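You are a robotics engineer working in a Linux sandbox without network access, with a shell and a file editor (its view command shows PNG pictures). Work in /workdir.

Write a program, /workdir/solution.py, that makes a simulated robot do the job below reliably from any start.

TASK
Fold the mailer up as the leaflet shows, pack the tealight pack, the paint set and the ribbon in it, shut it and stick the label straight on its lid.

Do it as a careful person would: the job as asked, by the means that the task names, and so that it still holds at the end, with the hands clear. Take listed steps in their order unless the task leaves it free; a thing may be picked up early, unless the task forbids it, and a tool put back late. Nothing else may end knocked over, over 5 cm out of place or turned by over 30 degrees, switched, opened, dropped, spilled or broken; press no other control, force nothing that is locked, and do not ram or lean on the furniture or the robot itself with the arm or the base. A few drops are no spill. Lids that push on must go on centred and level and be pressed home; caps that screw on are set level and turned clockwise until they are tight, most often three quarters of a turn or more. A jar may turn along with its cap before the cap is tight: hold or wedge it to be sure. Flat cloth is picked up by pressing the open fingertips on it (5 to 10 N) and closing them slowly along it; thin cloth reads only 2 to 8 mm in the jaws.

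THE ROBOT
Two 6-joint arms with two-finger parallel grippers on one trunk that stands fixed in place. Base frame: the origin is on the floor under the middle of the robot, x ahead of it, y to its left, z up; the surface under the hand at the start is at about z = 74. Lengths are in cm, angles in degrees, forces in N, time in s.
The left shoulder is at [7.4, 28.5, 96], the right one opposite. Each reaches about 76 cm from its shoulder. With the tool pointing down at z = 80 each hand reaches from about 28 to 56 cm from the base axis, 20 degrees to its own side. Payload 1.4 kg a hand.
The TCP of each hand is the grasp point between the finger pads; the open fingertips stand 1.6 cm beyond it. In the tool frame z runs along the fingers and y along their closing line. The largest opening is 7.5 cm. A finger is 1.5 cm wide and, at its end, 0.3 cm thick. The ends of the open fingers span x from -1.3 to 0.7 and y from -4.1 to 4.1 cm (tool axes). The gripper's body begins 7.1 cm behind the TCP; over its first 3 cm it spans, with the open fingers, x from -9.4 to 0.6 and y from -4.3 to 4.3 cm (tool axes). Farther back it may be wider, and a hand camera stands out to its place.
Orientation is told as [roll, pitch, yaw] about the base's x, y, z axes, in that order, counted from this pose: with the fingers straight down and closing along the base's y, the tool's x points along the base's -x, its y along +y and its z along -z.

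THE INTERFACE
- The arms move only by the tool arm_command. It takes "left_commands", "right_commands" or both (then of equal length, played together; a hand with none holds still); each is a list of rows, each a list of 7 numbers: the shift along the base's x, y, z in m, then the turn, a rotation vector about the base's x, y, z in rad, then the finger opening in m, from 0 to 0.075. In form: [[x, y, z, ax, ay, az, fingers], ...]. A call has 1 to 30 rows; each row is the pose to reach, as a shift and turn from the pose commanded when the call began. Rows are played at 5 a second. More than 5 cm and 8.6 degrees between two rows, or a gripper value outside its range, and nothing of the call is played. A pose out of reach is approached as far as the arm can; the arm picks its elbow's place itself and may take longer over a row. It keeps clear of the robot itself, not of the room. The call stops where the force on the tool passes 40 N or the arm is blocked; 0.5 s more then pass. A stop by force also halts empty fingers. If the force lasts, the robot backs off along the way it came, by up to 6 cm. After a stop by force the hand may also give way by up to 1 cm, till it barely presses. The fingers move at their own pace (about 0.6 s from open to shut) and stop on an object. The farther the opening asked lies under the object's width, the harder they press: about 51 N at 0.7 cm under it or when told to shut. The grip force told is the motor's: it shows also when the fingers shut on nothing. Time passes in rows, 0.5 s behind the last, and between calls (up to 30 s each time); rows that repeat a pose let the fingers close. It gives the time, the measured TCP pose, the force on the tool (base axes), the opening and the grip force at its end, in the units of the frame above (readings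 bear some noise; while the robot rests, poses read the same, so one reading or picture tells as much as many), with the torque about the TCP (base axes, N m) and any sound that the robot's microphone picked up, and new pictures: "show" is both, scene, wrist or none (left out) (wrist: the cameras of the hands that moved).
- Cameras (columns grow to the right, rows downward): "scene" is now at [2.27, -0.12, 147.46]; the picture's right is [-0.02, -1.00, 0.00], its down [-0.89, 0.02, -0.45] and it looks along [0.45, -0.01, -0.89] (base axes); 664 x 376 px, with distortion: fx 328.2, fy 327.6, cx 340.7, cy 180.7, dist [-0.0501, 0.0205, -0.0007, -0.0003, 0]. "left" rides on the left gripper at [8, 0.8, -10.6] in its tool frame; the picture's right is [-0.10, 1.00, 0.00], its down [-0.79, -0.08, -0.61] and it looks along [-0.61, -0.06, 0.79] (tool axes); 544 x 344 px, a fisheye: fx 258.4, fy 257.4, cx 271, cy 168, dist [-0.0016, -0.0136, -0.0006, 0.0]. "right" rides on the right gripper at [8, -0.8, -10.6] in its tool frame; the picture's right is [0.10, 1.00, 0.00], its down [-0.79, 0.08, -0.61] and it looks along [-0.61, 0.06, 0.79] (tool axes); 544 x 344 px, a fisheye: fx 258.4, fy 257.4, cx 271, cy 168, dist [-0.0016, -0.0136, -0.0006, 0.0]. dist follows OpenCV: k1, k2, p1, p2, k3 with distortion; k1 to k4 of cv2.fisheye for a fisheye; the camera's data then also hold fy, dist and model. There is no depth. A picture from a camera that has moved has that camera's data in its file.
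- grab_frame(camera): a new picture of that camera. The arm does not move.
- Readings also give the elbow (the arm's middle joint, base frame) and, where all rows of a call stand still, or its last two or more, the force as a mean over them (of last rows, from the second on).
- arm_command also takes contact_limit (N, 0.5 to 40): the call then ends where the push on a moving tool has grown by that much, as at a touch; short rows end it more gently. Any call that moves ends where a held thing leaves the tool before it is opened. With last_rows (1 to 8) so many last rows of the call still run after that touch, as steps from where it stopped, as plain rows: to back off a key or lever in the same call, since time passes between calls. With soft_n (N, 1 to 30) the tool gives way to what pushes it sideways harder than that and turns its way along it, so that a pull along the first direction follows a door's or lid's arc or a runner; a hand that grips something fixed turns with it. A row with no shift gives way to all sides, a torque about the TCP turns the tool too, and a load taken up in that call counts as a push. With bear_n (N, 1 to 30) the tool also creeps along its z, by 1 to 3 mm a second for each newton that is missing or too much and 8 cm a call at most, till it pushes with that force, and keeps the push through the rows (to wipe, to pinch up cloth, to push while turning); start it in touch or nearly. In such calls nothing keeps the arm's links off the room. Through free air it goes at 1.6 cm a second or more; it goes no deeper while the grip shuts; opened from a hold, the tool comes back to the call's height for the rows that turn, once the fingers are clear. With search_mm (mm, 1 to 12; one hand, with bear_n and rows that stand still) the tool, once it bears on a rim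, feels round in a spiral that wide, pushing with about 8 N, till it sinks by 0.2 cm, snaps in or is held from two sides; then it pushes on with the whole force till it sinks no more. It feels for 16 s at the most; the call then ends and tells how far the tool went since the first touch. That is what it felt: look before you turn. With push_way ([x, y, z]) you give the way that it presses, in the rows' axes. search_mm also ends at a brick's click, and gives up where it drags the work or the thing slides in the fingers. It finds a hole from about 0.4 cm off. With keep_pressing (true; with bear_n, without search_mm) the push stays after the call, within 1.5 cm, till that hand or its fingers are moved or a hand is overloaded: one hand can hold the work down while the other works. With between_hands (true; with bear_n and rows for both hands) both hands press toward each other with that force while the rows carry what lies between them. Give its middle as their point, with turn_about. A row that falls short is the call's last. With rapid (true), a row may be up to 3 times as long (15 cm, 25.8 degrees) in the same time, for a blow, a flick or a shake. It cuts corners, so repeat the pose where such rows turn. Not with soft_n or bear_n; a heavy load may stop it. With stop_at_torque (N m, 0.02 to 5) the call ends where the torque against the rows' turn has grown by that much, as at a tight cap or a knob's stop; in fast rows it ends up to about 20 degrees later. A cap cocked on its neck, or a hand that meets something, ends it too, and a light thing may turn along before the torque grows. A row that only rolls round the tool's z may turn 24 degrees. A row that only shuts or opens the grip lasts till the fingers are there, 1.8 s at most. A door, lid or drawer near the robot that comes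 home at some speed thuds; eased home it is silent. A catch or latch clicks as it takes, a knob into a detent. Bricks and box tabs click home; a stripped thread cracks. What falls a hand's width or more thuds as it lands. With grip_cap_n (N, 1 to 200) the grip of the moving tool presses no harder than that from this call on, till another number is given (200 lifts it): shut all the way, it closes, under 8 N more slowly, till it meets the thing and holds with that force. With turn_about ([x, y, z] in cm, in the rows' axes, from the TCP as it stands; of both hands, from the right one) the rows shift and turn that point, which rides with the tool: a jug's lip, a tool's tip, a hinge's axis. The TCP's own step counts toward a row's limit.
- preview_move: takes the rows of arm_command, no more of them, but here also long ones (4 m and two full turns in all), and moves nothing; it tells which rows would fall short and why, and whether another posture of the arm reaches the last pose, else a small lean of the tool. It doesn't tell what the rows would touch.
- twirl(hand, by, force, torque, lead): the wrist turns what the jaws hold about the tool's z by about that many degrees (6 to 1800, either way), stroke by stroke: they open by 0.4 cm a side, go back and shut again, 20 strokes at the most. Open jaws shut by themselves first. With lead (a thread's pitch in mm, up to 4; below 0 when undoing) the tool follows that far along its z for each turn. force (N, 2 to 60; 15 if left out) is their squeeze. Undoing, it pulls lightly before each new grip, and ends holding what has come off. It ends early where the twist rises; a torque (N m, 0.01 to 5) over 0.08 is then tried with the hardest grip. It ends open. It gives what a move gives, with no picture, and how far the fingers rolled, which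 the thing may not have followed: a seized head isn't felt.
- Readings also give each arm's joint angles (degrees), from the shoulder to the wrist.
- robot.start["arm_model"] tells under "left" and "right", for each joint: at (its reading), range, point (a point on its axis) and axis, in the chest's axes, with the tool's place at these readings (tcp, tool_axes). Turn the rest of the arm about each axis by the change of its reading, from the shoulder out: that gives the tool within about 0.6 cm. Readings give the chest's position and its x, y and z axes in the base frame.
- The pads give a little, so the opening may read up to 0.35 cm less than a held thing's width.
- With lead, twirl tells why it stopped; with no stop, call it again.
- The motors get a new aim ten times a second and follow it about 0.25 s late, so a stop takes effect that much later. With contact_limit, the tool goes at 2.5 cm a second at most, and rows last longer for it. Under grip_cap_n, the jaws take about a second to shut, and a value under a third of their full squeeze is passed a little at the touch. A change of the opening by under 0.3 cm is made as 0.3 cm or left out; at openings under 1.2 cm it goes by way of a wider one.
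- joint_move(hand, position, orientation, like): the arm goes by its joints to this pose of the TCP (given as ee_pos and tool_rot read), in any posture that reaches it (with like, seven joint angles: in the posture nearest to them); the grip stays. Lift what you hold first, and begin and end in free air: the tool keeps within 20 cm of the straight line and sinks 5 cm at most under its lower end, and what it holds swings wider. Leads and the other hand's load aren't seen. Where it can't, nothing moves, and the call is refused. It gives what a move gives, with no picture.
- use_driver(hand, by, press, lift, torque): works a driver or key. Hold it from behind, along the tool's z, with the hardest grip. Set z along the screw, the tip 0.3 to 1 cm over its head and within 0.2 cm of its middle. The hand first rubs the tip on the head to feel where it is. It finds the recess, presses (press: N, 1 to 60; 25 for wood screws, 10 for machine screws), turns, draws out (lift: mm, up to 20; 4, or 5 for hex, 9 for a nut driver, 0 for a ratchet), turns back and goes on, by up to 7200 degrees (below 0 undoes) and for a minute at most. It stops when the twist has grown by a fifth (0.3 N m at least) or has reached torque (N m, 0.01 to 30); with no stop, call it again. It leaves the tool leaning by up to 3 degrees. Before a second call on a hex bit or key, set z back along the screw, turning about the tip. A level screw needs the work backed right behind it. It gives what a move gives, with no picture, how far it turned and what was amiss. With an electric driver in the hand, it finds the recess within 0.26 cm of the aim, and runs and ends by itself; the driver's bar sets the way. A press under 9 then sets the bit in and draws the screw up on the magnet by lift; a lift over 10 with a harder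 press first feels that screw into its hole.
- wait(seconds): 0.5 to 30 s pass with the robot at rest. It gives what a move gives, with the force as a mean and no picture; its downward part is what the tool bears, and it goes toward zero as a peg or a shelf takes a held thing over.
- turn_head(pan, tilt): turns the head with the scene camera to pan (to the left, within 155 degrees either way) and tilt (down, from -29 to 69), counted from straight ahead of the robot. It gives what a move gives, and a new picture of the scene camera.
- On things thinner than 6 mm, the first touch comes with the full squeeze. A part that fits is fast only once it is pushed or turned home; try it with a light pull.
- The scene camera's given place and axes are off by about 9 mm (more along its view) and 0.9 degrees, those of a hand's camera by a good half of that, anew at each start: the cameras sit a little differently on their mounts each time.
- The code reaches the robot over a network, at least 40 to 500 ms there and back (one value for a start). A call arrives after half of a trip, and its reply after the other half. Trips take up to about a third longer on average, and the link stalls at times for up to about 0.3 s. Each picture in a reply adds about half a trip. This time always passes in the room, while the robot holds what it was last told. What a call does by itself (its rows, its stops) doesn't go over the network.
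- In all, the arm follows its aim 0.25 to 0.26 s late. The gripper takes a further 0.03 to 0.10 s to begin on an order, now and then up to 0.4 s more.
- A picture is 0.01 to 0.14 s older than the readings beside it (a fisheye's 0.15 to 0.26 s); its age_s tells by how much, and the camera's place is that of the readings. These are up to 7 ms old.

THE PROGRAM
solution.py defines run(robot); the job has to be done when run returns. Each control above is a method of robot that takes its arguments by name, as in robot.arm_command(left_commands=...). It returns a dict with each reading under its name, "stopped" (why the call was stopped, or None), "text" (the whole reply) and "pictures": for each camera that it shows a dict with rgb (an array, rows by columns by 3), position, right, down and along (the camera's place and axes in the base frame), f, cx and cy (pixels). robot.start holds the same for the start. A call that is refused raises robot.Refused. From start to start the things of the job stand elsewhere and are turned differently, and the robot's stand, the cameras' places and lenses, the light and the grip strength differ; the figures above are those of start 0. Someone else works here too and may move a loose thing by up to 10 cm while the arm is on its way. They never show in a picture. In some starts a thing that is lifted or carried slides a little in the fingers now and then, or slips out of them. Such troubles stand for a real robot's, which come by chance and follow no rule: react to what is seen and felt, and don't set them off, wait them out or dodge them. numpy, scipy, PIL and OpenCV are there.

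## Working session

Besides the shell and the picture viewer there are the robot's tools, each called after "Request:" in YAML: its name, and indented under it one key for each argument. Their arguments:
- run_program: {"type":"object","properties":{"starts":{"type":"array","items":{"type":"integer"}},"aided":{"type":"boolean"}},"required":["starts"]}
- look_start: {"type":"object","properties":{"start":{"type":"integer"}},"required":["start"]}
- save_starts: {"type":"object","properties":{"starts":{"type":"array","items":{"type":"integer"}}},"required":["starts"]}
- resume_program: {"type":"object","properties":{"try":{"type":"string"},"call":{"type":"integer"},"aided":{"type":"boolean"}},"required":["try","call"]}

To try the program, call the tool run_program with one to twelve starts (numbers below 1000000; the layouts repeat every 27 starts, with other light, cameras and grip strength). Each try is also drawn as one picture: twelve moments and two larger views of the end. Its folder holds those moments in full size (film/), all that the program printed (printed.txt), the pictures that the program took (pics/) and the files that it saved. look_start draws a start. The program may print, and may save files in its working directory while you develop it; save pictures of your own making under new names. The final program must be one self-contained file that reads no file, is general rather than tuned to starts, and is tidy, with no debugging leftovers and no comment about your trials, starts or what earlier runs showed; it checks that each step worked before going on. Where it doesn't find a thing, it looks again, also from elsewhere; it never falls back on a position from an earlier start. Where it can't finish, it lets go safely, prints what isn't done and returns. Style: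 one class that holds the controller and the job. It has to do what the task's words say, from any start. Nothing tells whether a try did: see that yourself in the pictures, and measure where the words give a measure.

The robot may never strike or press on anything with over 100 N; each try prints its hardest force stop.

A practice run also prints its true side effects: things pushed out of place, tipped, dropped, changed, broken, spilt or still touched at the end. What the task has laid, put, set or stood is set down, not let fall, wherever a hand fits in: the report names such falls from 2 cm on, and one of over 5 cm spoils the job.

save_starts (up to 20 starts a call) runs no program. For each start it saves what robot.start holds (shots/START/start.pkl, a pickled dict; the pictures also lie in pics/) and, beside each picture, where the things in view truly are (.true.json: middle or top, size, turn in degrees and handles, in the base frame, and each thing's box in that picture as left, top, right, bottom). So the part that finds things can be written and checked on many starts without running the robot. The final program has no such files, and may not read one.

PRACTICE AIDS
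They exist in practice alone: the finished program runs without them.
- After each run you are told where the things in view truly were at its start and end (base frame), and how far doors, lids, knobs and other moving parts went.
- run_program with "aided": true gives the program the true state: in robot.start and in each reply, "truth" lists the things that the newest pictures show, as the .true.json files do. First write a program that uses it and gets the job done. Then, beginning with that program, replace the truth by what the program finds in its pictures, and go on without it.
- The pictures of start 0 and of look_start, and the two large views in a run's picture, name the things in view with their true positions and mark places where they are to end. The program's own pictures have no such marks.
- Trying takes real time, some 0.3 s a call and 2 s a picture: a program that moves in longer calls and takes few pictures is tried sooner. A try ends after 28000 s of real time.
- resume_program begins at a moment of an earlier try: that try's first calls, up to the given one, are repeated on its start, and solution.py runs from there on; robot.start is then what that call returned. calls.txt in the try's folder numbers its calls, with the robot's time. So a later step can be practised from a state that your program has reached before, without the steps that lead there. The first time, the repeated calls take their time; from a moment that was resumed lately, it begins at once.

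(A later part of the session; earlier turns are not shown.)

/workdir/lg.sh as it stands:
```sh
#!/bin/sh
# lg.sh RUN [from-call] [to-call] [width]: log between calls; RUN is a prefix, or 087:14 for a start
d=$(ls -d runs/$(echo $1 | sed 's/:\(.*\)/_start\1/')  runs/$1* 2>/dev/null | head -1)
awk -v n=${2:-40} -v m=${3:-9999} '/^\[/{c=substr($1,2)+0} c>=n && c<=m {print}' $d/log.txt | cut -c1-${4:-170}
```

```bash
cd /workdir; ./lg.sh 092:0 286 999 190; echo; ./lg.sh 092:9 192 999 190; echo; ./lg.sh 092:14 288 999 190
```

```text
[288] roll_side:1092  F=81 lo=2 lt=8 li=3 | d[0.3,0.4,1] tilt13 L[-6.0,6.7,5.7]F[0,0,3]g0.2/51 R[-5.0,-25.2,7.2]F[-1,0,0]g0.0/39
[290] roll_side:1093   | d[0.3,0.4,1] tilt13 R[-1.1,-20.2,4.0]F[-1,-1,0]g0.0/39
[292] roll_side:1094  ri=7 F=92 rt=8 ro=15 lt=1 | d[-0.9,0.9,1] L[-6.8,6.6,3.4]F[0,4,14]g0.2/51
    fit 2 moved [-1.03  0.96  0.58] err [-0.09  0.09 -0.01] {} 179 0
[295] roll_side:1098  rt=66 ri=55 ro=90 | d[0.1,-0.1,0] R[-0.7,-7.6,4.6]F[-1,-1,2]g4.6/0
[297] roll_side:1101  ri=88 | d[0.1,-0.1,0] R[-0.4,-8.7,2.2]F[0,1,1]g3.8/0
[299] roll_side:1102  ri=112 rfe=90 rt=68 rbe=90 | d[0.1,-0.2,0] R[-0.3,-9.5,2.1]F[-1,-1,2]g0.8/51
[301] press_tabs:1109  ri=103 rt=64 | d[0.1,-0.2,0] R[-0.3,-9.4,2.2]F[0,0,1]g3.1/1
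[303] press_tabs:1110  rt=50 ri=72 ro=85 | d[0.1,-0.2,0] R[-0.1,-9.2,7.6]F[0,-1,0]g0.0/35
[311] press_tabs:1112  rt=45 ri=98 | d[0.1,-0.2,0] R[-1.1,-8.3,5.5]F[1,3,5]g0.0/36
[313] press_tabs:1113  rt=48 ri=73 | d[0.1,-0.2,0] R[-0.4,-9.1,7.6]F[0,0,0]g0.0/36
[315] press_tabs:1116  ri=107 ro=88 rt=44 | d[0.1,-0.2,0] R[0.6,-8.4,1.8]F[1,0,0]g3.8/0
[317] press_tabs:1117  ro=90 ri=123 rt=56 | d[0.1,-0.2,0] R[0.3,-9.4,1.4]F[3,1,2]g0.8/51
[319] press_tabs:1109  ri=109 | d[0.1,-0.2,0] R[-0.3,-9.2,2.6]F[0,1,-1]g3.0/0
[321] press_tabs:1110  rt=50 ri=79 ro=86 | d[0.1,-0.2,0] R[-0.2,-9.1,7.5]F[0,-1,0]g0.0/36
[329] press_tabs:1112  ri=114 rt=48 ro=89 | d[-0.0,-0.3,0] R[-2.7,-8.4,3.7]F[3,5,5]g0.0/36
[331] press_tabs:1113  ri=74 rt=40 ro=56 | d[-0.0,-0.4,0] R[-0.6,-8.8,7.6]F[-1,0,-1]g0.0/36
[333] press_tabs:1116  ri=67 rt=54 ro=47 | d[0.8,0.0,3] R[1.0,-8.8,6.1]F[-12,-4,28]g3.9/2
[335] press_tabs:1117  ri=59 rfe=88 rt=64 rbe=87 ro=40 | d[0.8,0.0,4] R[1.0,-9.2,6.0]F[-12,-5,30]g1.3/51
[337] press_tabs:1109  ri=72 rt=50 | d[0.8,0.0,4] R[1.2,-8.3,6.6]F[-7,-2,16]g3.0/1
[339] press_tabs:1110  ri=78 ro=27 rt=44 | d[0.7,0.0,3] R[-0.6,-10.1,7.5]F[0,-1,0]g0.0/39
[345] press_tabs:1112  ri=82 rt=42 ro=40 | d[0.7,0.0,3] R[-0.9,-10.0,6.0]F[0,-1,25]g0.0/39
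[347] press_tabs:1113  ri=76 ro=42 | d[0.7,0.0,3] R[-0.3,-9.4,7.6]F[0,0,0]g0.0/39
[349] press_tabs:1116  ri=58 rt=62 ro=50 | d[0.7,0.0,3] R[0.1,-9.1,5.9]F[-14,-3,33]g3.9/2
[351] press_tabs:1117  ri=75 rt=46 ro=41 | d[1.0,-0.1,3] R[0.5,-9.1,6.8]F[-1,-1,1]g2.9/0 stopped in row 2 (right hand): the force on the tool passed its limit at 46 N (the reading
FAILED ['run:1547', '<lambda>:1463', 'fold_side:1122', 'press_tabs:1117', 'work:385', 'move:1515', 'move:265', 'play:1509', 'play:328'] RuntimeError('a move was cut short: stopped in row 2 (

[196] roll_side:1092  F=77 lo=2 lt=7 li=6 B=87 | d[1.5,0.9,1] tilt16 L[-4.3,8.1,5.4]F[0,-1,-1]g0.2/55 R[-3.9,-25.2,7.8]F[0,0,1]g0.0/40 PV2:right : row 20, 21, 22, 23 (row 20:  the robot's bo
[199] roll_side:1093   | d[1.5,0.9,1] tilt16 R[-1.3,-20.3,3.8]F[-1,-1,0]g0.0/39 PV1:right : row 1 (row 1:  the robot's body
[201] roll_side:1094  ri=8 F=91 rt=8 ro=15 lt=1 | d[1.9,0.6,3] L[-4.1,7.2,2.1]F[-1,3,16]g0.2/54
    fit 2 moved [2.14 0.48 2.31] err [ 0.22 -0.13 -0.53] {} 167 0
[204] roll_side:1098  ri=46 rt=78 ro=88 | d[-0.1,0.1,1] R[-0.8,-7.7,4.2]F[0,-1,3]g4.6/0
[206] roll_side:1101  rfe=89 ri=78 | d[-0.1,0.1,1] R[-0.6,-8.8,2.3]F[-1,0,2]g3.9/1
[208] roll_side:1102  ri=111 ro=90 rt=69 rbe=90 | d[-0.1,0.1,1] R[-0.5,-9.3,2.2]F[-2,0,2]g0.8/54
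[210] press_tabs:1109  ri=99 rt=67 | d[-0.1,0.1,1] R[-0.4,-9.1,2.2]F[-1,-1,1]g3.0/1
[212] press_tabs:1110  ri=64 rt=43 ro=61 rbe=88 | d[-0.1,0.1,1] R[-0.3,-9.2,7.5]F[-1,-1,2]g0.0/41
[214] press_tabs:1112  ri=69 rt=49 ro=59 | d[-0.1,0.1,1] R[-0.6,-9.3,6.5]F[-1,0,14]g0.0/42
[216] press_tabs:1113  ri=64 rt=46 ro=56 rbe=86 | d[-0.1,0.1,1] R[-0.3,-9.2,7.5]F[0,0,-1]g0.0/42
[218] press_tabs:1116  ri=79 rt=40 ro=60 rbe=90 | d[1.5,0.9,6] R[2.2,-8.5,6.0]F[-12,-5,28]g3.8/1
[220] press_tabs:1117  ri=68 rt=49 ro=63 rbe=110 | d[1.5,0.9,6] R[2.5,-8.6,6.0]F[-13,-4,29]g0.0/39
[222] press_tabs:1109  ro=60 rbe=101 | d[1.5,0.9,6] R[2.9,-7.8,6.7]F[-3,-3,12]g3.0/0
[224] press_tabs:1110  ro=46 rbe=88 | d[1.2,0.7,5] R[-0.2,-9.4,7.2]F[0,-1,0]g0.0/41
[228] press_tabs:1112  ri=72 | d[1.2,0.7,5] R[-0.8,-9.1,6.3]F[0,-1,18]g0.0/41
[230] press_tabs:1113  ri=67 rt=47 | d[1.2,0.7,5] R[-0.4,-9.0,7.5]F[0,0,1]g0.0/42
[232] press_tabs:1116  ri=77 rfe=94 rt=42 ro=59 rbe=102 | d[1.3,0.6,4] R[-0.5,-9.0,6.9]F[-1,-1,2]g3.8/0 stopped in row 5 (right hand): the force on the tool passed its limit at 44 N (the rea
FAILED ['run:1547', '<lambda>:1463', 'fold_side:1122', 'press_tabs:1116', 'work:385', 'move:1515', 'move:265', 'play:1509', 'play:328'] RuntimeError('a move was cut short: stopped in row 5 (

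[292] roll_side:1092  F=82 lt=9 li=4 | d[0.7,0.8,2] tilt15 L[-5.7,7.1,5.8]F[0,-2,2]g0.2/58 R[-4.7,-25.3,7.3]F[0,0,0]g0.0/43 PV2:right : row 22, 23 (row 22:  the robot's body
[294] roll_side:1093   | d[0.7,0.8,2] tilt15 R[-1.4,-20.4,3.5]F[-1,0,1]g0.0/44
[296] roll_side:1094  ri=8 rt=8 F=90 ro=14 lt=1 | d[0.5,0.6,1] L[-5.3,6.4,3.4]F[-2,4,14]g0.2/58
    fit 2 moved [0.48 0.57 1.39] err [-0.05 -0.03 -0.03] {} 235 1
[299] roll_side:1098  ri=52 rt=80 ro=86 | d[0.1,0.0,0] R[-1.4,-8.1,3.8]F[0,0,2]g4.6/1
[301] roll_side:1101  rfe=90 ro=89 ri=63 rt=98 | d[0.1,-0.1,0] R[-1.3,-9.4,1.7]F[-1,0,2]g3.8/1
[303] roll_side:1102  ri=112 rt=68 | d[0.2,-0.1,1] R[-1.1,-9.7,1.8]F[-1,0,3]g0.8/58
[305] press_tabs:1109  ri=98 rt=70 | d[0.2,-0.2,1] R[-0.9,-9.7,1.9]F[-1,-1,0]g3.0/0
[307] press_tabs:1110  rt=68 ri=112 | d[0.2,-0.2,0] R[-0.9,-9.7,6.7]F[0,-1,0]g0.8/58
[315] press_tabs:1112  rt=66 ri=114 | d[0.3,-0.2,1] R[-1.1,-9.8,6.2]F[-1,1,16]g0.8/58
[317] press_tabs:1113   | d[0.3,-0.5,0] R[-0.6,-10.0,7.1]F[0,0,-5]g0.8/58
[319] press_tabs:1116  ri=39 rfe=85 rt=79 ro=46 | d[1.3,0.1,5] R[1.4,-9.3,5.8]F[-12,-5,27]g3.9/2
[321] press_tabs:1117  rfe=77 rbe=98 ri=58 ro=22 F=88 rt=50 B=90 | d[1.5,-0.2,3] R[2.3,-9.5,3.9]F[1,1,0]g0.0/0 stopped in row 3 (right hand): the force on the tool passed its limit at 43 N (
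FAILED ['run:1547', '<lambda>:1463', 'fold_side:1122', 'press_tabs:1117', 'work:385', 'move:1515', 'move:265', 'play:1509', 'play:328'] RuntimeError('a move was cut short: stopped in row 3 (
```

```bash
cd /workdir; ./lg.sh 092:2 62 118 150 | grep -v 'fit 2\|fold_front'; grep -h '^==' runs/092*/log.txt | cut -c1-130; grep -c 'lift_front_edge:90[0-9].*g0.0' runs/092*/log.txt
```

```text
[65] lift_front_edge:896   | d[-0.0,0.0,-0] L[-8.8,3.4,7.2]F[-1,2,0]g7.4/0
[68] lift_front_edge:897   | d[-0.0,0.1,0] L[-8.8,3.6,1.6]F[0,1,1]g7.4/0
[76] lift_front_edge:899   | d[-0.0,0.1,0] L[-9.6,3.8,-0.3]F[2,0,20]g7.4/0
[78] lift_front_edge:900   | d[-0.2,-0.0,0] L[-9.6,3.7,-0.2]F[0,0,21]g6.5/5
[82] lift_front_edge:901   | d[-0.4,-0.0,0] L[-5.7,4.0,-0.1]F[-1,-3,13]g0.0/41
[84] lift_front_edge:904   | d[-0.4,0.1,0] L[-7.7,3.8,3.2]F[0,-1,11]g7.4/0
[86] lift_front_edge:905   | d[-0.2,0.2,-1] L[-7.8,3.6,7.4]F[2,-1,1]g7.5/0
[94] lift_front_edge:896   | d[-0.1,-0.0,-0] L[-8.7,3.6,7.0]F[-1,1,0]g7.4/0
[97] lift_front_edge:897   | d[-0.1,-0.0,-0] L[-8.7,3.3,1.9]F[1,1,0]g7.4/0
[105] lift_front_edge:899   | d[-0.1,-0.0,-0] L[-9.5,4.0,-0.3]F[3,2,22]g7.4/0
[107] lift_front_edge:900   | d[-0.3,-0.1,0] L[-10.3,3.9,-0.3]F[0,0,22]g4.9/6
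[111] lift_front_edge:901   | d[-0.4,0.2,-0] L[-6.6,4.1,-0.0]F[-2,-4,14]g0.0/0
[113] lift_front_edge:904   | d[-0.4,0.2,-0] L[-8.5,4.0,3.2]F[-1,-2,10]g7.4/0
[115] lift_front_edge:905   | d[-0.1,0.3,-0] L[-7.8,3.4,7.3]F[2,-2,0]g7.5/0
== find_the_mailer call 0 t=0 cpu=1 None 
== front call 57 t=91 cpu=10 [35.16  4.6   4.71] 
== rfe call 234 t=363 cpu=14 [40.18  4.07  0.73] F=90
== back call 241 t=376 cpu=14 [40.15  4.21  0.75] F=90 rfe=95
== rbe call 267 t=419 cpu=14 [40.19  4.6  -0.19] lbe=-43 B=95 L=-17 F=89 rbe=-43 rfe=98 rw=11
== straight call 281 t=446 cpu=15 [40.14  4.69 -0.09] lbe=-43 B=81 L=-17 F=89 rbe=93 rfe=95 rw=11
== rside call 286 t=457 cpu=15 [40.2   4.73  0.7 ] lbe=-43 B=92 L=-10 F=90 rbe=93 rfe=95
== find_the_mailer call 0 t=0 cpu=1 None 
== front call 57 t=64 cpu=11 [ 31.91  10.99 -10.31] 
== rfe call 236 t=260 cpu=15 [38.54  6.16  0.23] F=90
== back call 243 t=270 cpu=15 [38.56  6.12  0.01] F=90 rfe=93
== rbe call 269 t=303 cpu=15 [38.24  6.45 -0.06] lbe=-39 F=90 B=93 L=-15 rfe=94 rbe=-39 rw=13
== straight call 283 t=325 cpu=16 [38.13  6.33 -0.61] lbe=-39 F=90 B=81 L=-15 rfe=93 rbe=90 rw=13
== rside call 288 t=334 cpu=16 [38.07  6.29 -0.85] lbe=-39 F=91 B=92 L=-8 rfe=93 rbe=90 rw=-3
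== find_the_mailer call 0 t=0 cpu=1 None 
== front call 57 t=76 cpu=10 [ 41.33 -14.82  26.22] 
== find_the_mailer call 0 t=0 cpu=1 None 
== front call 57 t=70 cpu=11 [39.33  1.52 23.68] 
== rfe call 142 t=163 cpu=15 [38.54  1.36  0.01] F=92
== back call 149 t=173 cpu=15 [38.52  1.42 -0.01] rfe=93 F=92
== rbe call 173 t=204 cpu=16 [37.19  0.99 -1.99] lbe=-20 rfe=93 B=88 L=-19 F=92 rbe=-20 rw=14
== straight call 187 t=225 cpu=16 [37.23  0.94 -1.98] lbe=-20 rfe=93 B=74 L=-6 F=92 rbe=88 rw=14
== rside call 192 t=234 cpu=17 [37.2   0.9  -2.08] lbe=-20 rfe=93 B=89 L=-4 F=92 rbe=88 rw=-3
runs/092_start0/log.txt:3
runs/092_start14/log.txt:1
runs/092_start2/log.txt:4
runs/092_start9/log.txt:0
```

```bash
cd /workdir; ls; wc -l src/*.py hook.py exp.py; cat src/1_head.py src/2_motion.py
```

```text
__pycache__
cal1.py
cal2.py
cal3.py
cal4.py
core.py
cs.py
cs2.py
cs3.py
dev.py
dry.py
dry2.py
ed.py
exp.py
exp_close.py
exp_ear.py
exp_label.py
exp_left.py
exp_lid.py
exp_pack.py
exp_pv.py
exp_roll.py
exp_side.py
exp_tuck.py
fit0.py
ft.py
geo.py
geo2.py
hook.py
job.py
kin.py
lay.py
lg.sh
loc_test.py
mk.sh
mont.py
o.sh
off.py
old
opt.py
out.sh
pics
pvfit.py
runs
shots
sm.sh
sn.py
snaps.py
solution.py
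src
st
start0
sweep.py
t1.py
t2.py
t3.py
t4.py
t5.py
t6.py
t7.py
t8.py
t9.py
tips.py
tools.py
view
  147 src/1_head.py
  267 src/2_motion.py
  405 src/3_sight.py
  341 src/4_fold.py
   96 src/5_pack.py
  104 src/6_lid.py
   97 src/7_label.py
   10 src/8_job.py
   92 hook.py
    1 exp.py
 1560 total
"""Folds a roll-end mailer from its flat blank, packs three things in it, shuts it and labels its lid.

Lengths are in cm, angles in degrees and forces in N. The mailer's frame has its origin on the table under the middle
of the base panel, u toward the lid and v to the left. A waypoint is a dict with the fingertips' place (tip), the
tool's axes (rot), the opening (grip) and the force and torque that the soft arm is to exert there (push).
"""
import re
from types import SimpleNamespace

import cv2
import numpy as np
from scipy.ndimage import map_coordinates
from scipy.optimize import least_squares, minimize
from scipy.spatial.transform import Rotation

HANDS = ("left", "right")
SIDE = {"left": 1, "right": -1}
OTHER = {"left": "right", "right": "left"}
UP = np.array([0.0, 0.0, 1.0])
TABLE = 74.0

JOINTS = [0, 1, 3, 4, 5, 6]
DOWN = np.diag([-1.0, 1.0, -1.0])
TIP = np.array([0.0, 0.0, 1.6])
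WRIST = np.array([4.4, 0.0, 16.63])
UPPER_ARM, FOREARM = 26.4, np.hypot(6, 24.5)
TIP_CORNERS = np.array([[0.67, 3.95, 1.6], [0.67, -3.95, 1.6]])
FRICTION = np.array([0.17, 0.68, 0.45, 0.3, 0.35, 0.33])
STIFFNESS = np.array([80.0, 80.0, 80.0, 10.0, 10.0, 10.0])

CARD = 0.29
LID_TOP = 6.6
# Panels of the flat blank: parent, the way from the crease to the free edge, corners (the first lies on the crease).
PANELS = {
    "base": (None, None, [(-5.62, -9.82), (5.62, -9.82), (5.62, 9.82), (-5.62, 9.82)]),
    "front": ("base", (-1, 0), [(-5.62, -9.45), (-11.85, -9.45), (-11.85, 9.45), (-5.62, 9.45)]),
    "back": ("base", (1, 0), [(5.62, -9.45), (11.93, -9.45), (11.93, 9.45), (5.62, 9.45)]),
    "lid": ("back", (1, 0), [(11.93, -8.62), (22.95, -8.62), (22.95, 8.62), (11.93, 8.62)]),
    "tuck": ("lid", (1, 0), [(22.95, -8.2), (27, -8.2), (28.1, -7.6), (28.55, -6.4), (28.55, 6.4), (28.1, 7.6),
                             (27, 8.2), (22.95, 8.2)])}
SIDE_PANELS = {
    "front_ear": ("front", [(-5.9, 9.45), (-5.9, 14.6), (-10.3, 14.6), (-11.6, 12.2), (-11.6, 9.45)]),
    "back_ear": ("back", [(5.9, 9.45), (5.9, 14.6), (10.3, 14.6), (11.7, 12.2), (11.7, 9.45)]),
    "wing": ("lid", [(12.2, 8.62), (13.2, 10.8), (15, 12.7), (17.5, 13.8), (20.5, 13.8), (22.6, 8.62)]),
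    "outer": ("base", [(-5.65, 9.82), (-5.65, 16.14), (5.65, 16.14), (5.65, 9.82)]),
    "top": ("{}_outer", [(-5.5, 16.14), (-5.3, 16.83), (5.3, 16.83), (5.5, 16.14)]),
    "inner": ("{}_top", [(-5.3, 16.83), (-5.1, 22.9), (5.1, 22.9), (5.3, 16.83)])}
PANELS.update({f"{hand}_{name}": (parent.format(hand), (0, side), [(u, side * v) for u, v in corners])
               for hand, side in SIDE.items() for name, (parent, corners) in SIDE_PANELS.items()})
RIMS = {name: np.vstack([np.linspace(a, b, int(np.hypot(*np.subtract(b, a)) / 0.6) + 1, endpoint=False)
                         for a, b in zip(corners, np.roll(corners, -1, 0))])
        for name, (_, _, corners) in PANELS.items()}
FLAT = np.vstack(list(RIMS.values()))
# Points of the table that have to be free for the blank, to fold its right and left side, and to pack and shut it.
ROOM_BLANK = FLAT[FLAT[:, 0] > -4]
ROOM_RIGHT = np.vstack([ROOM_BLANK, [(u, -24) for u in range(3, 22, 3)], [(-3.5, 24)]])
ROOM_LEFT = np.array([(u, 28 if u > 3 else 34.5) for u in range(-3, 21, 3)] + [(u, -11) for u in (-3, 0, 3, 6)])
ROOM_TRAY = np.array([(u, v) for u in (-3, 0, 3, 6) for v in (-11, 11)])

# Each thing's size and the height that it is expected to lie at; for those to pack, their place across the mailer and
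# the tool's outward lean there.
SIZES = {"tealight pack": (8.2, 4.2, 2.0), "paint set": (8.8, 3.2, 2.0), "ribbon": (5.2, 5.2, 1.8),
         "label": (6.6, 9.0, 0.0)}
BOARD, FEEDER = 0.9, 7.5
PLACES = {"tealight pack": (5.8, 13), "paint set": (-5.3, -10), "ribbon": (0.1, 0)}


def sin(angle):
    return np.sin(np.radians(angle))


def cos(angle):
    return np.cos(np.radians(angle))


def acos(value):
    return np.degrees(np.arccos(np.clip(value, -1, 1)))


def atan(y, x):
    return np.degrees(np.arctan2(y, x))


def turn(vector):
    """Rotation matrix of a rotation vector."""
    return cv2.Rodrigues(np.radians(np.asarray(vector, float)))[0]


def turn_of(matrix):
    """Rotation vector of a rotation matrix."""
    return Rotation.from_matrix(matrix).as_rotvec(degrees=True)


def rpy(roll, pitch, yaw):
    return turn([0, 0, yaw]) @ turn([0, pitch, 0]) @ turn([roll, 0, 0]) @ DOWN


def facing(z, x):
    """Tool axes with the fingers along z and the camera toward x."""
    x = x - z * (z @ x)
    x = x / np.linalg.norm(x)
    return np.array([x, np.cross(z, x), z]).T


def lean(hand, yaw, out, back):
    """Tool axes with the camera turned outward by yaw and the wrist leaning out and back toward the robot."""
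    return turn([-SIDE[hand] * out, -back, 0]) @ turn([0, 0, -SIDE[hand] * yaw]) @ DOWN


def sideways(hand, out, back):
    """Tool axes of a hand that reaches in from its side, with the jaws closing along u tilted up by back."""
    return turn([0, -back, 0]) @ lean(hand, 90, out, 0)


def label_grip(dip):
    """Tool axes of the left hand that has the label's near left corner between its fingers, dipping forward."""
    return turn([0, dip, 0]) @ turn([0, 0, -35]) @ facing(np.array([1.0, 0, 0]), np.array([0, -1.0, 0]))


def waypoint(tip, rot, grip=0.0, push=(0, 0, 0), **more):
    return dict(tip=np.asarray(tip, float), rot=rot, grip=grip, push=push, **more)


def beside(goal, shift, **more):
    return {**goal, "tip": goal["tip"] + shift, "push": (0, 0, 0), **more}


def backed(goal, distance, **more):
    return beside(goal, -distance * goal["rot"][:, 2], **more)


def rolled(goal, angle, v):
    """The waypoint of a hand that tips the mailer over the line on the table at v."""
    spin = turn([-np.sign(v) * angle, 0, 0])
    return {**goal, "tip": spin @ (goal["tip"] - [0, v, 0]) + [0, v, 0], "rot": spin @ goal["rot"]}


class Job:
    def __init__(self, robot):
        self.robot = robot
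        self.reply = robot.start
        self.arms = {hand: self.make_arm(hand) for hand in HANDS}
        self.scene_error = np.zeros(6)
        self.box = self.place = None
        self.angles = {}
        self.clicks = 0

    # ---------------------------------------------------------------- kinematics

    def make_arm(self, hand):
        side = SIDE[hand]
        arm = SimpleNamespace(
            hand=hand, limits=np.array(self.robot.start["arm_model"][hand]["range"])[JOINTS],
            points=np.array([[6, 0, 91.9], [8, 0, 96], [8, 0, 122.4], [2, 0, 146.9], [2, 0, 154.29], [2, 0, 154.29]])
            + [0, 30 * side, 0], axes=np.array([[0, 0, -side], *[[0, 1, 0]] * 3, [-side, 0, 0], [0, 1, 0]], float),
            error=np.zeros(21), lag=np.array([-FRICTION, FRICTION]), way=np.zeros(6),
            grip=min(self.width(hand), 7.5), push=np.zeros(6), held_box=None, sent=self.read_pose(hand))
        arm.q = self.solve(arm, *arm.sent)[0]
        return arm

    @staticmethod
    def fk(arm, q):
        """TCP, tool axes, joint points and joint axes as the motors read them."""
        rot, shift, points, axes = np.eye(3), np.zeros(3), [], []
        for point, axis, angle in zip(arm.points, arm.axes, q):
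            points.append(rot @ point + shift)
            axes.append(rot @ axis)
            rot = rot @ turn(axis * angle)
            shift = points[-1] - rot @ point
        rot = rot @ turn([90 * SIDE[arm.hand], 0, 0])
        return points[-1] + rot @ WRIST, rot, np.array(points), np.array(axes)

    @staticmethod
    def solve(arm, tcp, rot):
        """Joint readings for a pose of the TCP, and the reach that is left."""
        side, wrist = SIDE[arm.hand], tcp - rot @ WRIST - [6, 30 * SIDE[arm.hand], 96]
        swing = atan(wrist[1], wrist[0])
        rot = turn([0, 0, -swing]) @ rot
        pitch, bend = atan(rot[0, 2], rot[2, 2]) % 360, acos(-side * rot[1, 2])
        out, up = np.hypot(*wrist[:2]) - 2 - 7.39 * sin(pitch), wrist[2] - 7.39 * cos(pitch)
        elbow = max(acos((out ** 2 + up ** 2 - UPPER_ARM ** 2 - FOREARM ** 2) / (2 * UPPER_ARM * FOREARM)), 5)
        shoulder = atan(out, up) - atan(FOREARM * sin(elbow), UPPER_ARM + FOREARM * cos(elbow))
        elbow += atan(6, 24.5)
        x = turn([side * bend, 0, 0]) @ turn([0, -pitch, 0]) @ rot[:, 0]
        return (np.array([-side * swing, shoulder, elbow, pitch - shoulder - elbow, bend, atan(-x[2], x[0])]),
                UPPER_ARM + FOREARM - np.hypot(out, up))

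    def true_pose(self, arm, q, error=None):
        """Where the fingertips truly are at these joint readings."""
        error = arm.error if error is None else error
        tcp, rot = self.fk(arm, q + error[:6])[:2]
        mount = turn(error[9:12])
        rot = mount @ rot
        return arm.points[0] + mount @ (tcp - arm.points[0]) + error[6:9] + rot @ (TIP + error[18:21]), rot

    def ik(self, arm, tip, rot):
        """Joint readings that truly put the fingertips at this pose, and about how far it is within reach."""
        error = arm.error
        mount = turn(error[9:12])
        tcp = arm.points[0] + mount.T @ (tip - rot @ (TIP + error[18:21]) - error[6:9] - arm.points[0])
        q, slack = self.solve(arm, tcp, mount.T @ rot)
        q -= error[:6]
        return q, min(slack, np.minimum(q - arm.limits[:, 0], arm.limits[:, 1] - q).min() / 4)

    def margin(self, hand, *goals):
        return min(self.ik(self.arms[hand], goal["tip"], goal["rot"])[1] for goal in goals)

    def read_pose(self, hand):
        return np.array(self.reply[hand + "_ee_pos"]), rpy(*self.reply[hand + "_tool_rot"])

    def read_joints(self, hand):
        return self.solve(self.arms[hand], *self.read_pose(hand))[0]

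    def width(self, hand):
        return self.reply[hand + "_grip_width"]

    def where(self, hand):
        return self.true_pose(self.arms[hand], self.read_joints(hand))[0]

    def aim(self, hand):
        arm = self.arms[hand]
        return waypoint(*self.true_pose(arm, arm.q), arm.grip)

    # ---------------------------------------------------------------- motion

    def command_for(self, arm):
        """The row to command so that the soft joints come to arm.q and push with arm.push."""
        at, rot, points, axes = self.fk(arm, arm.q)
        torque = np.cross(axes, (at + rot @ TIP - points) / 100) @ arm.push[:3] + axes @ arm.push[3:] / 100
        q = arm.q + arm.lag[0] + (arm.lag[1] - arm.lag[0]) * (arm.way + 1) / 2 + np.degrees(torque / STIFFNESS)
        return *self.fk(arm, np.clip(q, arm.limits[:, 0] + 0.5, arm.limits[:, 1] - 0.5))[:2], arm.grip

    def leg(self, arm, goal, step):
        """The rows that a waypoint needs, and the joint readings along a straight or (if free) a swung way to it."""
        tip, rot = self.true_pose(arm, arm.q)
        shift, spin = goal.get("tip", tip) - tip, turn_of(goal.get("rot", rot) @ rot.T)
        pace, first = goal.get("step", step), arm.q

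        def straight(part):
            q, margin = self.ik(arm, tip + part * shift, turn(part * spin) @ rot)
            if margin < -2.5:
                raise RuntimeError(f"the {arm.hand} hand can't reach {np.round(tip + part * shift)}")
            return np.clip(q, arm.limits[:, 0] + 1, arm.limits[:, 1] - 1)

        last = straight(1)
        rows = max(goal.get("rows", 1), np.linalg.norm(shift) / pace, np.linalg.norm(spin) / min(6.0, 4 * pace))
        if goal.get("free"):
            return max(rows, abs(last - first).max() / 7), lambda part: first + part * (last - first)
        return rows, straight

    def move(self, step=2.5, rest=1, frame=None, **paths):
        """Moves one or both hands through waypoints, in the base frame or in the one that frame gives for a hand."""
        options = {key: paths.pop(key) for key in list(paths) if key not in HANDS}
        paths = {hand: path if isinstance(path, list) else [path] for hand, path in paths.items()}
        rows, before = {hand: [] for hand in paths}, {hand: dict(vars(self.arms[hand])) for hand in paths}
        try:
            for index in range(max(map(len, paths.values()))):
                goals = {hand: path[index] if index < len(path) else {} for hand, path in paths.items()}
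                self.add_rows(rows, {hand: self.placed(goal, frame(hand)) if frame else goal
                                     for hand, goal in goals.items()}, step)
        except RuntimeError:
            for hand, state in before.items():
                vars(self.arms[hand]).update(state)
            raise
        self.play({hand: poses + poses[-1:] * rest for hand, poses in rows.items()}, **options)

    def add_rows(self, rows, goals, step):
        legs, count = {}, 1
        for hand, goal in goals.items():
            arm = self.arms[hand]
            needed, joints = self.leg(arm, goal, step)
            extra = np.r_[goal.get("push", arm.push), 0, 0, 0][:6] - arm.push
            legs[hand] = joints, arm.push, extra, arm.grip, goal.get("grip", arm.grip) - arm.grip
            count = max(count, needed, np.linalg.norm(extra[:3]) / 2.5)
        count = int(np.ceil(count - 0.01))
        for part in np.arange(1, count + 1) / count:
            for hand, (joints, push, extra, grip, wider) in legs.items():
                arm, q = self.arms[hand], joints(part)
                arm.way = np.clip(arm.way + (q - arm.q) / 0.1, -1, 1)
                arm.q, arm.push, arm.grip = q, push + part * extra, grip + part * wider
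                rows[hand].append(self.command_for(arm))

    def commands(self, rows, margin=0.0):
        """The first rows as arm_command takes them, or nearer to the robot by a margin."""
        def row(origin, axes, tcp, rot, grip):
            return [*((tcp - origin - [margin, 0, margin / 2]) / 100), *np.radians(turn_of(rot @ axes.T)),
                    np.clip(grip, 0, 7.5) / 100]

        return {hand + "_commands": [row(*self.arms[hand].sent, *pose) for pose in poses[:30]]
                for hand, poses in rows.items()}

    def within_reach(self, rows):
        """Shifts those of the first rows that would come too near the robot's body or the other arm."""
        for _ in range(10):
            rows = self.in_short_steps(rows)
            text = self.robot.preview_move(**self.commands(rows, 0.6))["text"]
            faults = re.findall(r"(left|right) hand would fall short: row ([\d, ]+)(.*)", text)
            if not faults:
                return rows
            for hand, numbers, reason in faults:
                for index in map(int, numbers.split(",")):
                    tcp, rot, grip = rows[hand][index - 1]
                    way = np.array([2, 0, 1] if "body" in reason else [0, SIDE[hand], 0] if "other arm" in reason
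                                   else [40, 20 * SIDE[hand], 90] - tcp)
                    rows[hand][index - 1] = tcp + 0.6 * way / np.linalg.norm(way), rot, grip
        self.halt()
        raise RuntimeError("a move is out of reach")

    def halt(self):
        """Takes the plan back to where the arms have got to."""
        for hand, arm in self.arms.items():
            arm.q, arm.push = self.read_joints(hand), np.zeros(6)

    def play(self, rows, **options):
        while len(next(iter(rows.values()))):
            rows = self.within_reach(rows)
            self.reply = self.robot.arm_command(**self.commands(rows), **options)
            for hand, poses in rows.items():
                self.arms[hand].sent = poses[:30][-1][:2]
            self.clicks += sum(heard.count("click") for heard in re.findall("heard:.*", self.reply["text"]))
            stop, done = self.reply["stopped"], 30
            if stop or "short" in self.reply["text"]:
                for hand, arm in self.arms.items():
                    arm.sent = self.read_pose(hand)
                    rows.setdefault(hand, [self.command_for(arm)] * len(poses))
                if not stop or "left the tool" not in stop:
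                    self.halt()
                    raise RuntimeError(f"a move was cut short: {stop or 'out of reach'}")
                done = max(int(re.search(r"row (\d+)", stop).group(1)) - 1, 0)
            rows = {hand: poses[done:] for hand, poses in rows.items()}

    def in_short_steps(self, rows):
        """Puts further rows between those that lie farther apart than a row can go."""
        last, short = {hand: self.arms[hand].sent for hand in rows}, {hand: [] for hand in rows}
        for poses in zip(*rows.values()):
            steps = [(tcp - last[hand][0], turn_of(rot @ last[hand][1].T)) for hand, (tcp, rot, _) in zip(rows, poses)]
            count = 1 + int(max(max(np.linalg.norm(shift) / 4.8, np.linalg.norm(spin) / 8.2) for shift, spin in steps))
            for hand, (shift, spin), pose in zip(rows, steps, poses):
                short[hand] += [(last[hand][0] + shift * part, turn(spin * part) @ last[hand][1], pose[2])
                                for part in np.arange(1, count + 1) / count]
                last[hand] = pose
        return short

    def settle(self, hand):
        """In free air: learns how far each joint trails and takes out what is left of the miss."""
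        arm = self.arms[hand]
        for _ in range(3):
            if np.linalg.norm(self.where(hand) - self.aim(hand)["tip"]) < 0.1:
                return
            for joint, miss in enumerate(arm.q - self.read_joints(hand)):
                if abs(arm.way[joint]) == 1 and abs(miss) < 1.5:
                    arm.lag[int(arm.way[joint] > 0), joint] += miss
                if abs(miss) > 0.06:
                    arm.way[joint] = np.sign(miss)
            self.play({hand: [self.command_for(arm)] * 2})

    def park(self, *hands):
        self.move(step=4, **{hand: waypoint([30, 42 * SIDE[hand], 96], DOWN, 7.5, free=True) for hand in hands})

    # ---------------------------------------------------------------- the mailer's frame

    @staticmethod
    def at(points, box):
        """Base-frame place of points in the frame that stands on the table at box (x, y, yaw)."""
        return np.asarray(points, float) @ turn([0, 0, box[2]]).T + [box[0], box[1], TABLE]

    def local(self, points):
        return (np.asarray(points, float) - [*self.box[:2], TABLE]) @ turn([0, 0, self.box[2]])

    def placed(self, goal, box):
        spin, goal = turn([0, 0, box[2]]), dict(goal)
        if "tip" in goal:
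            goal["tip"], goal["rot"] = self.at(goal["tip"], box), spin @ goal["rot"]
        if "push" in goal:
            goal["push"] = (np.reshape(goal["push"], (-1, 3)) @ spin.T).ravel()
        return goal

    def box_for(self, hand):
        """The mailer's place; a hand that holds it keeps the one that it took hold in or has carried it to."""
        held = self.arms[hand].held_box
        return self.box if held is None else held

    def work(self, hand=None, path=None, **more):
        """Moves through waypoints in the mailer's frame."""
        self.move(frame=self.box_for, **({hand: path} if hand else {}), **more)

    def drive(self, hand, goal, tolerance=0.5, **more):
        """Goes to a waypoint against a crease, and pushes the harder the farther it falls short."""
        self.work(hand, goal, **more)
        arm = self.arms[hand]
        way = arm.push[:3] / np.linalg.norm(arm.push[:3])
        for _ in range(4):
            miss = (self.aim(hand)["tip"] - self.where(hand)) @ way
            if miss < tolerance:
                return
            self.move(**{hand: dict(push=arm.push[:3] + way * min(1.3 * miss, 2.5))})

    @staticmethod
    def folded(name, points, angles):
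        """Mailer-frame place of points of a panel, given as in the flat blank with their height over its middle."""
        points = np.asarray(points, float)
        while name != "base":
            parent, (du, dv), corners = PANELS[name]
            if angles.get(name):
                crease = np.r_[corners[0], 0]
                points = (points - crease) @ turn(np.array([dv, -du, 0]) * angles[name]).T + crease
            name = parent
        return points + [0, 0, CARD / 2]

    def poke(self, name, u, v, angles, rot, gap, force=0.0, grip=0.0, finger=0, **more):
        """The waypoint where the fingertips, or one of them, push the outside of a panel folded to these angles."""
        point, ahead = self.folded(name, [(u, v, -gap), (u, v, 1 - gap)], angles)
        return waypoint(point + finger * rot[:, 1] * grip / 2, rot, grip, force * (ahead - point), **more)
```

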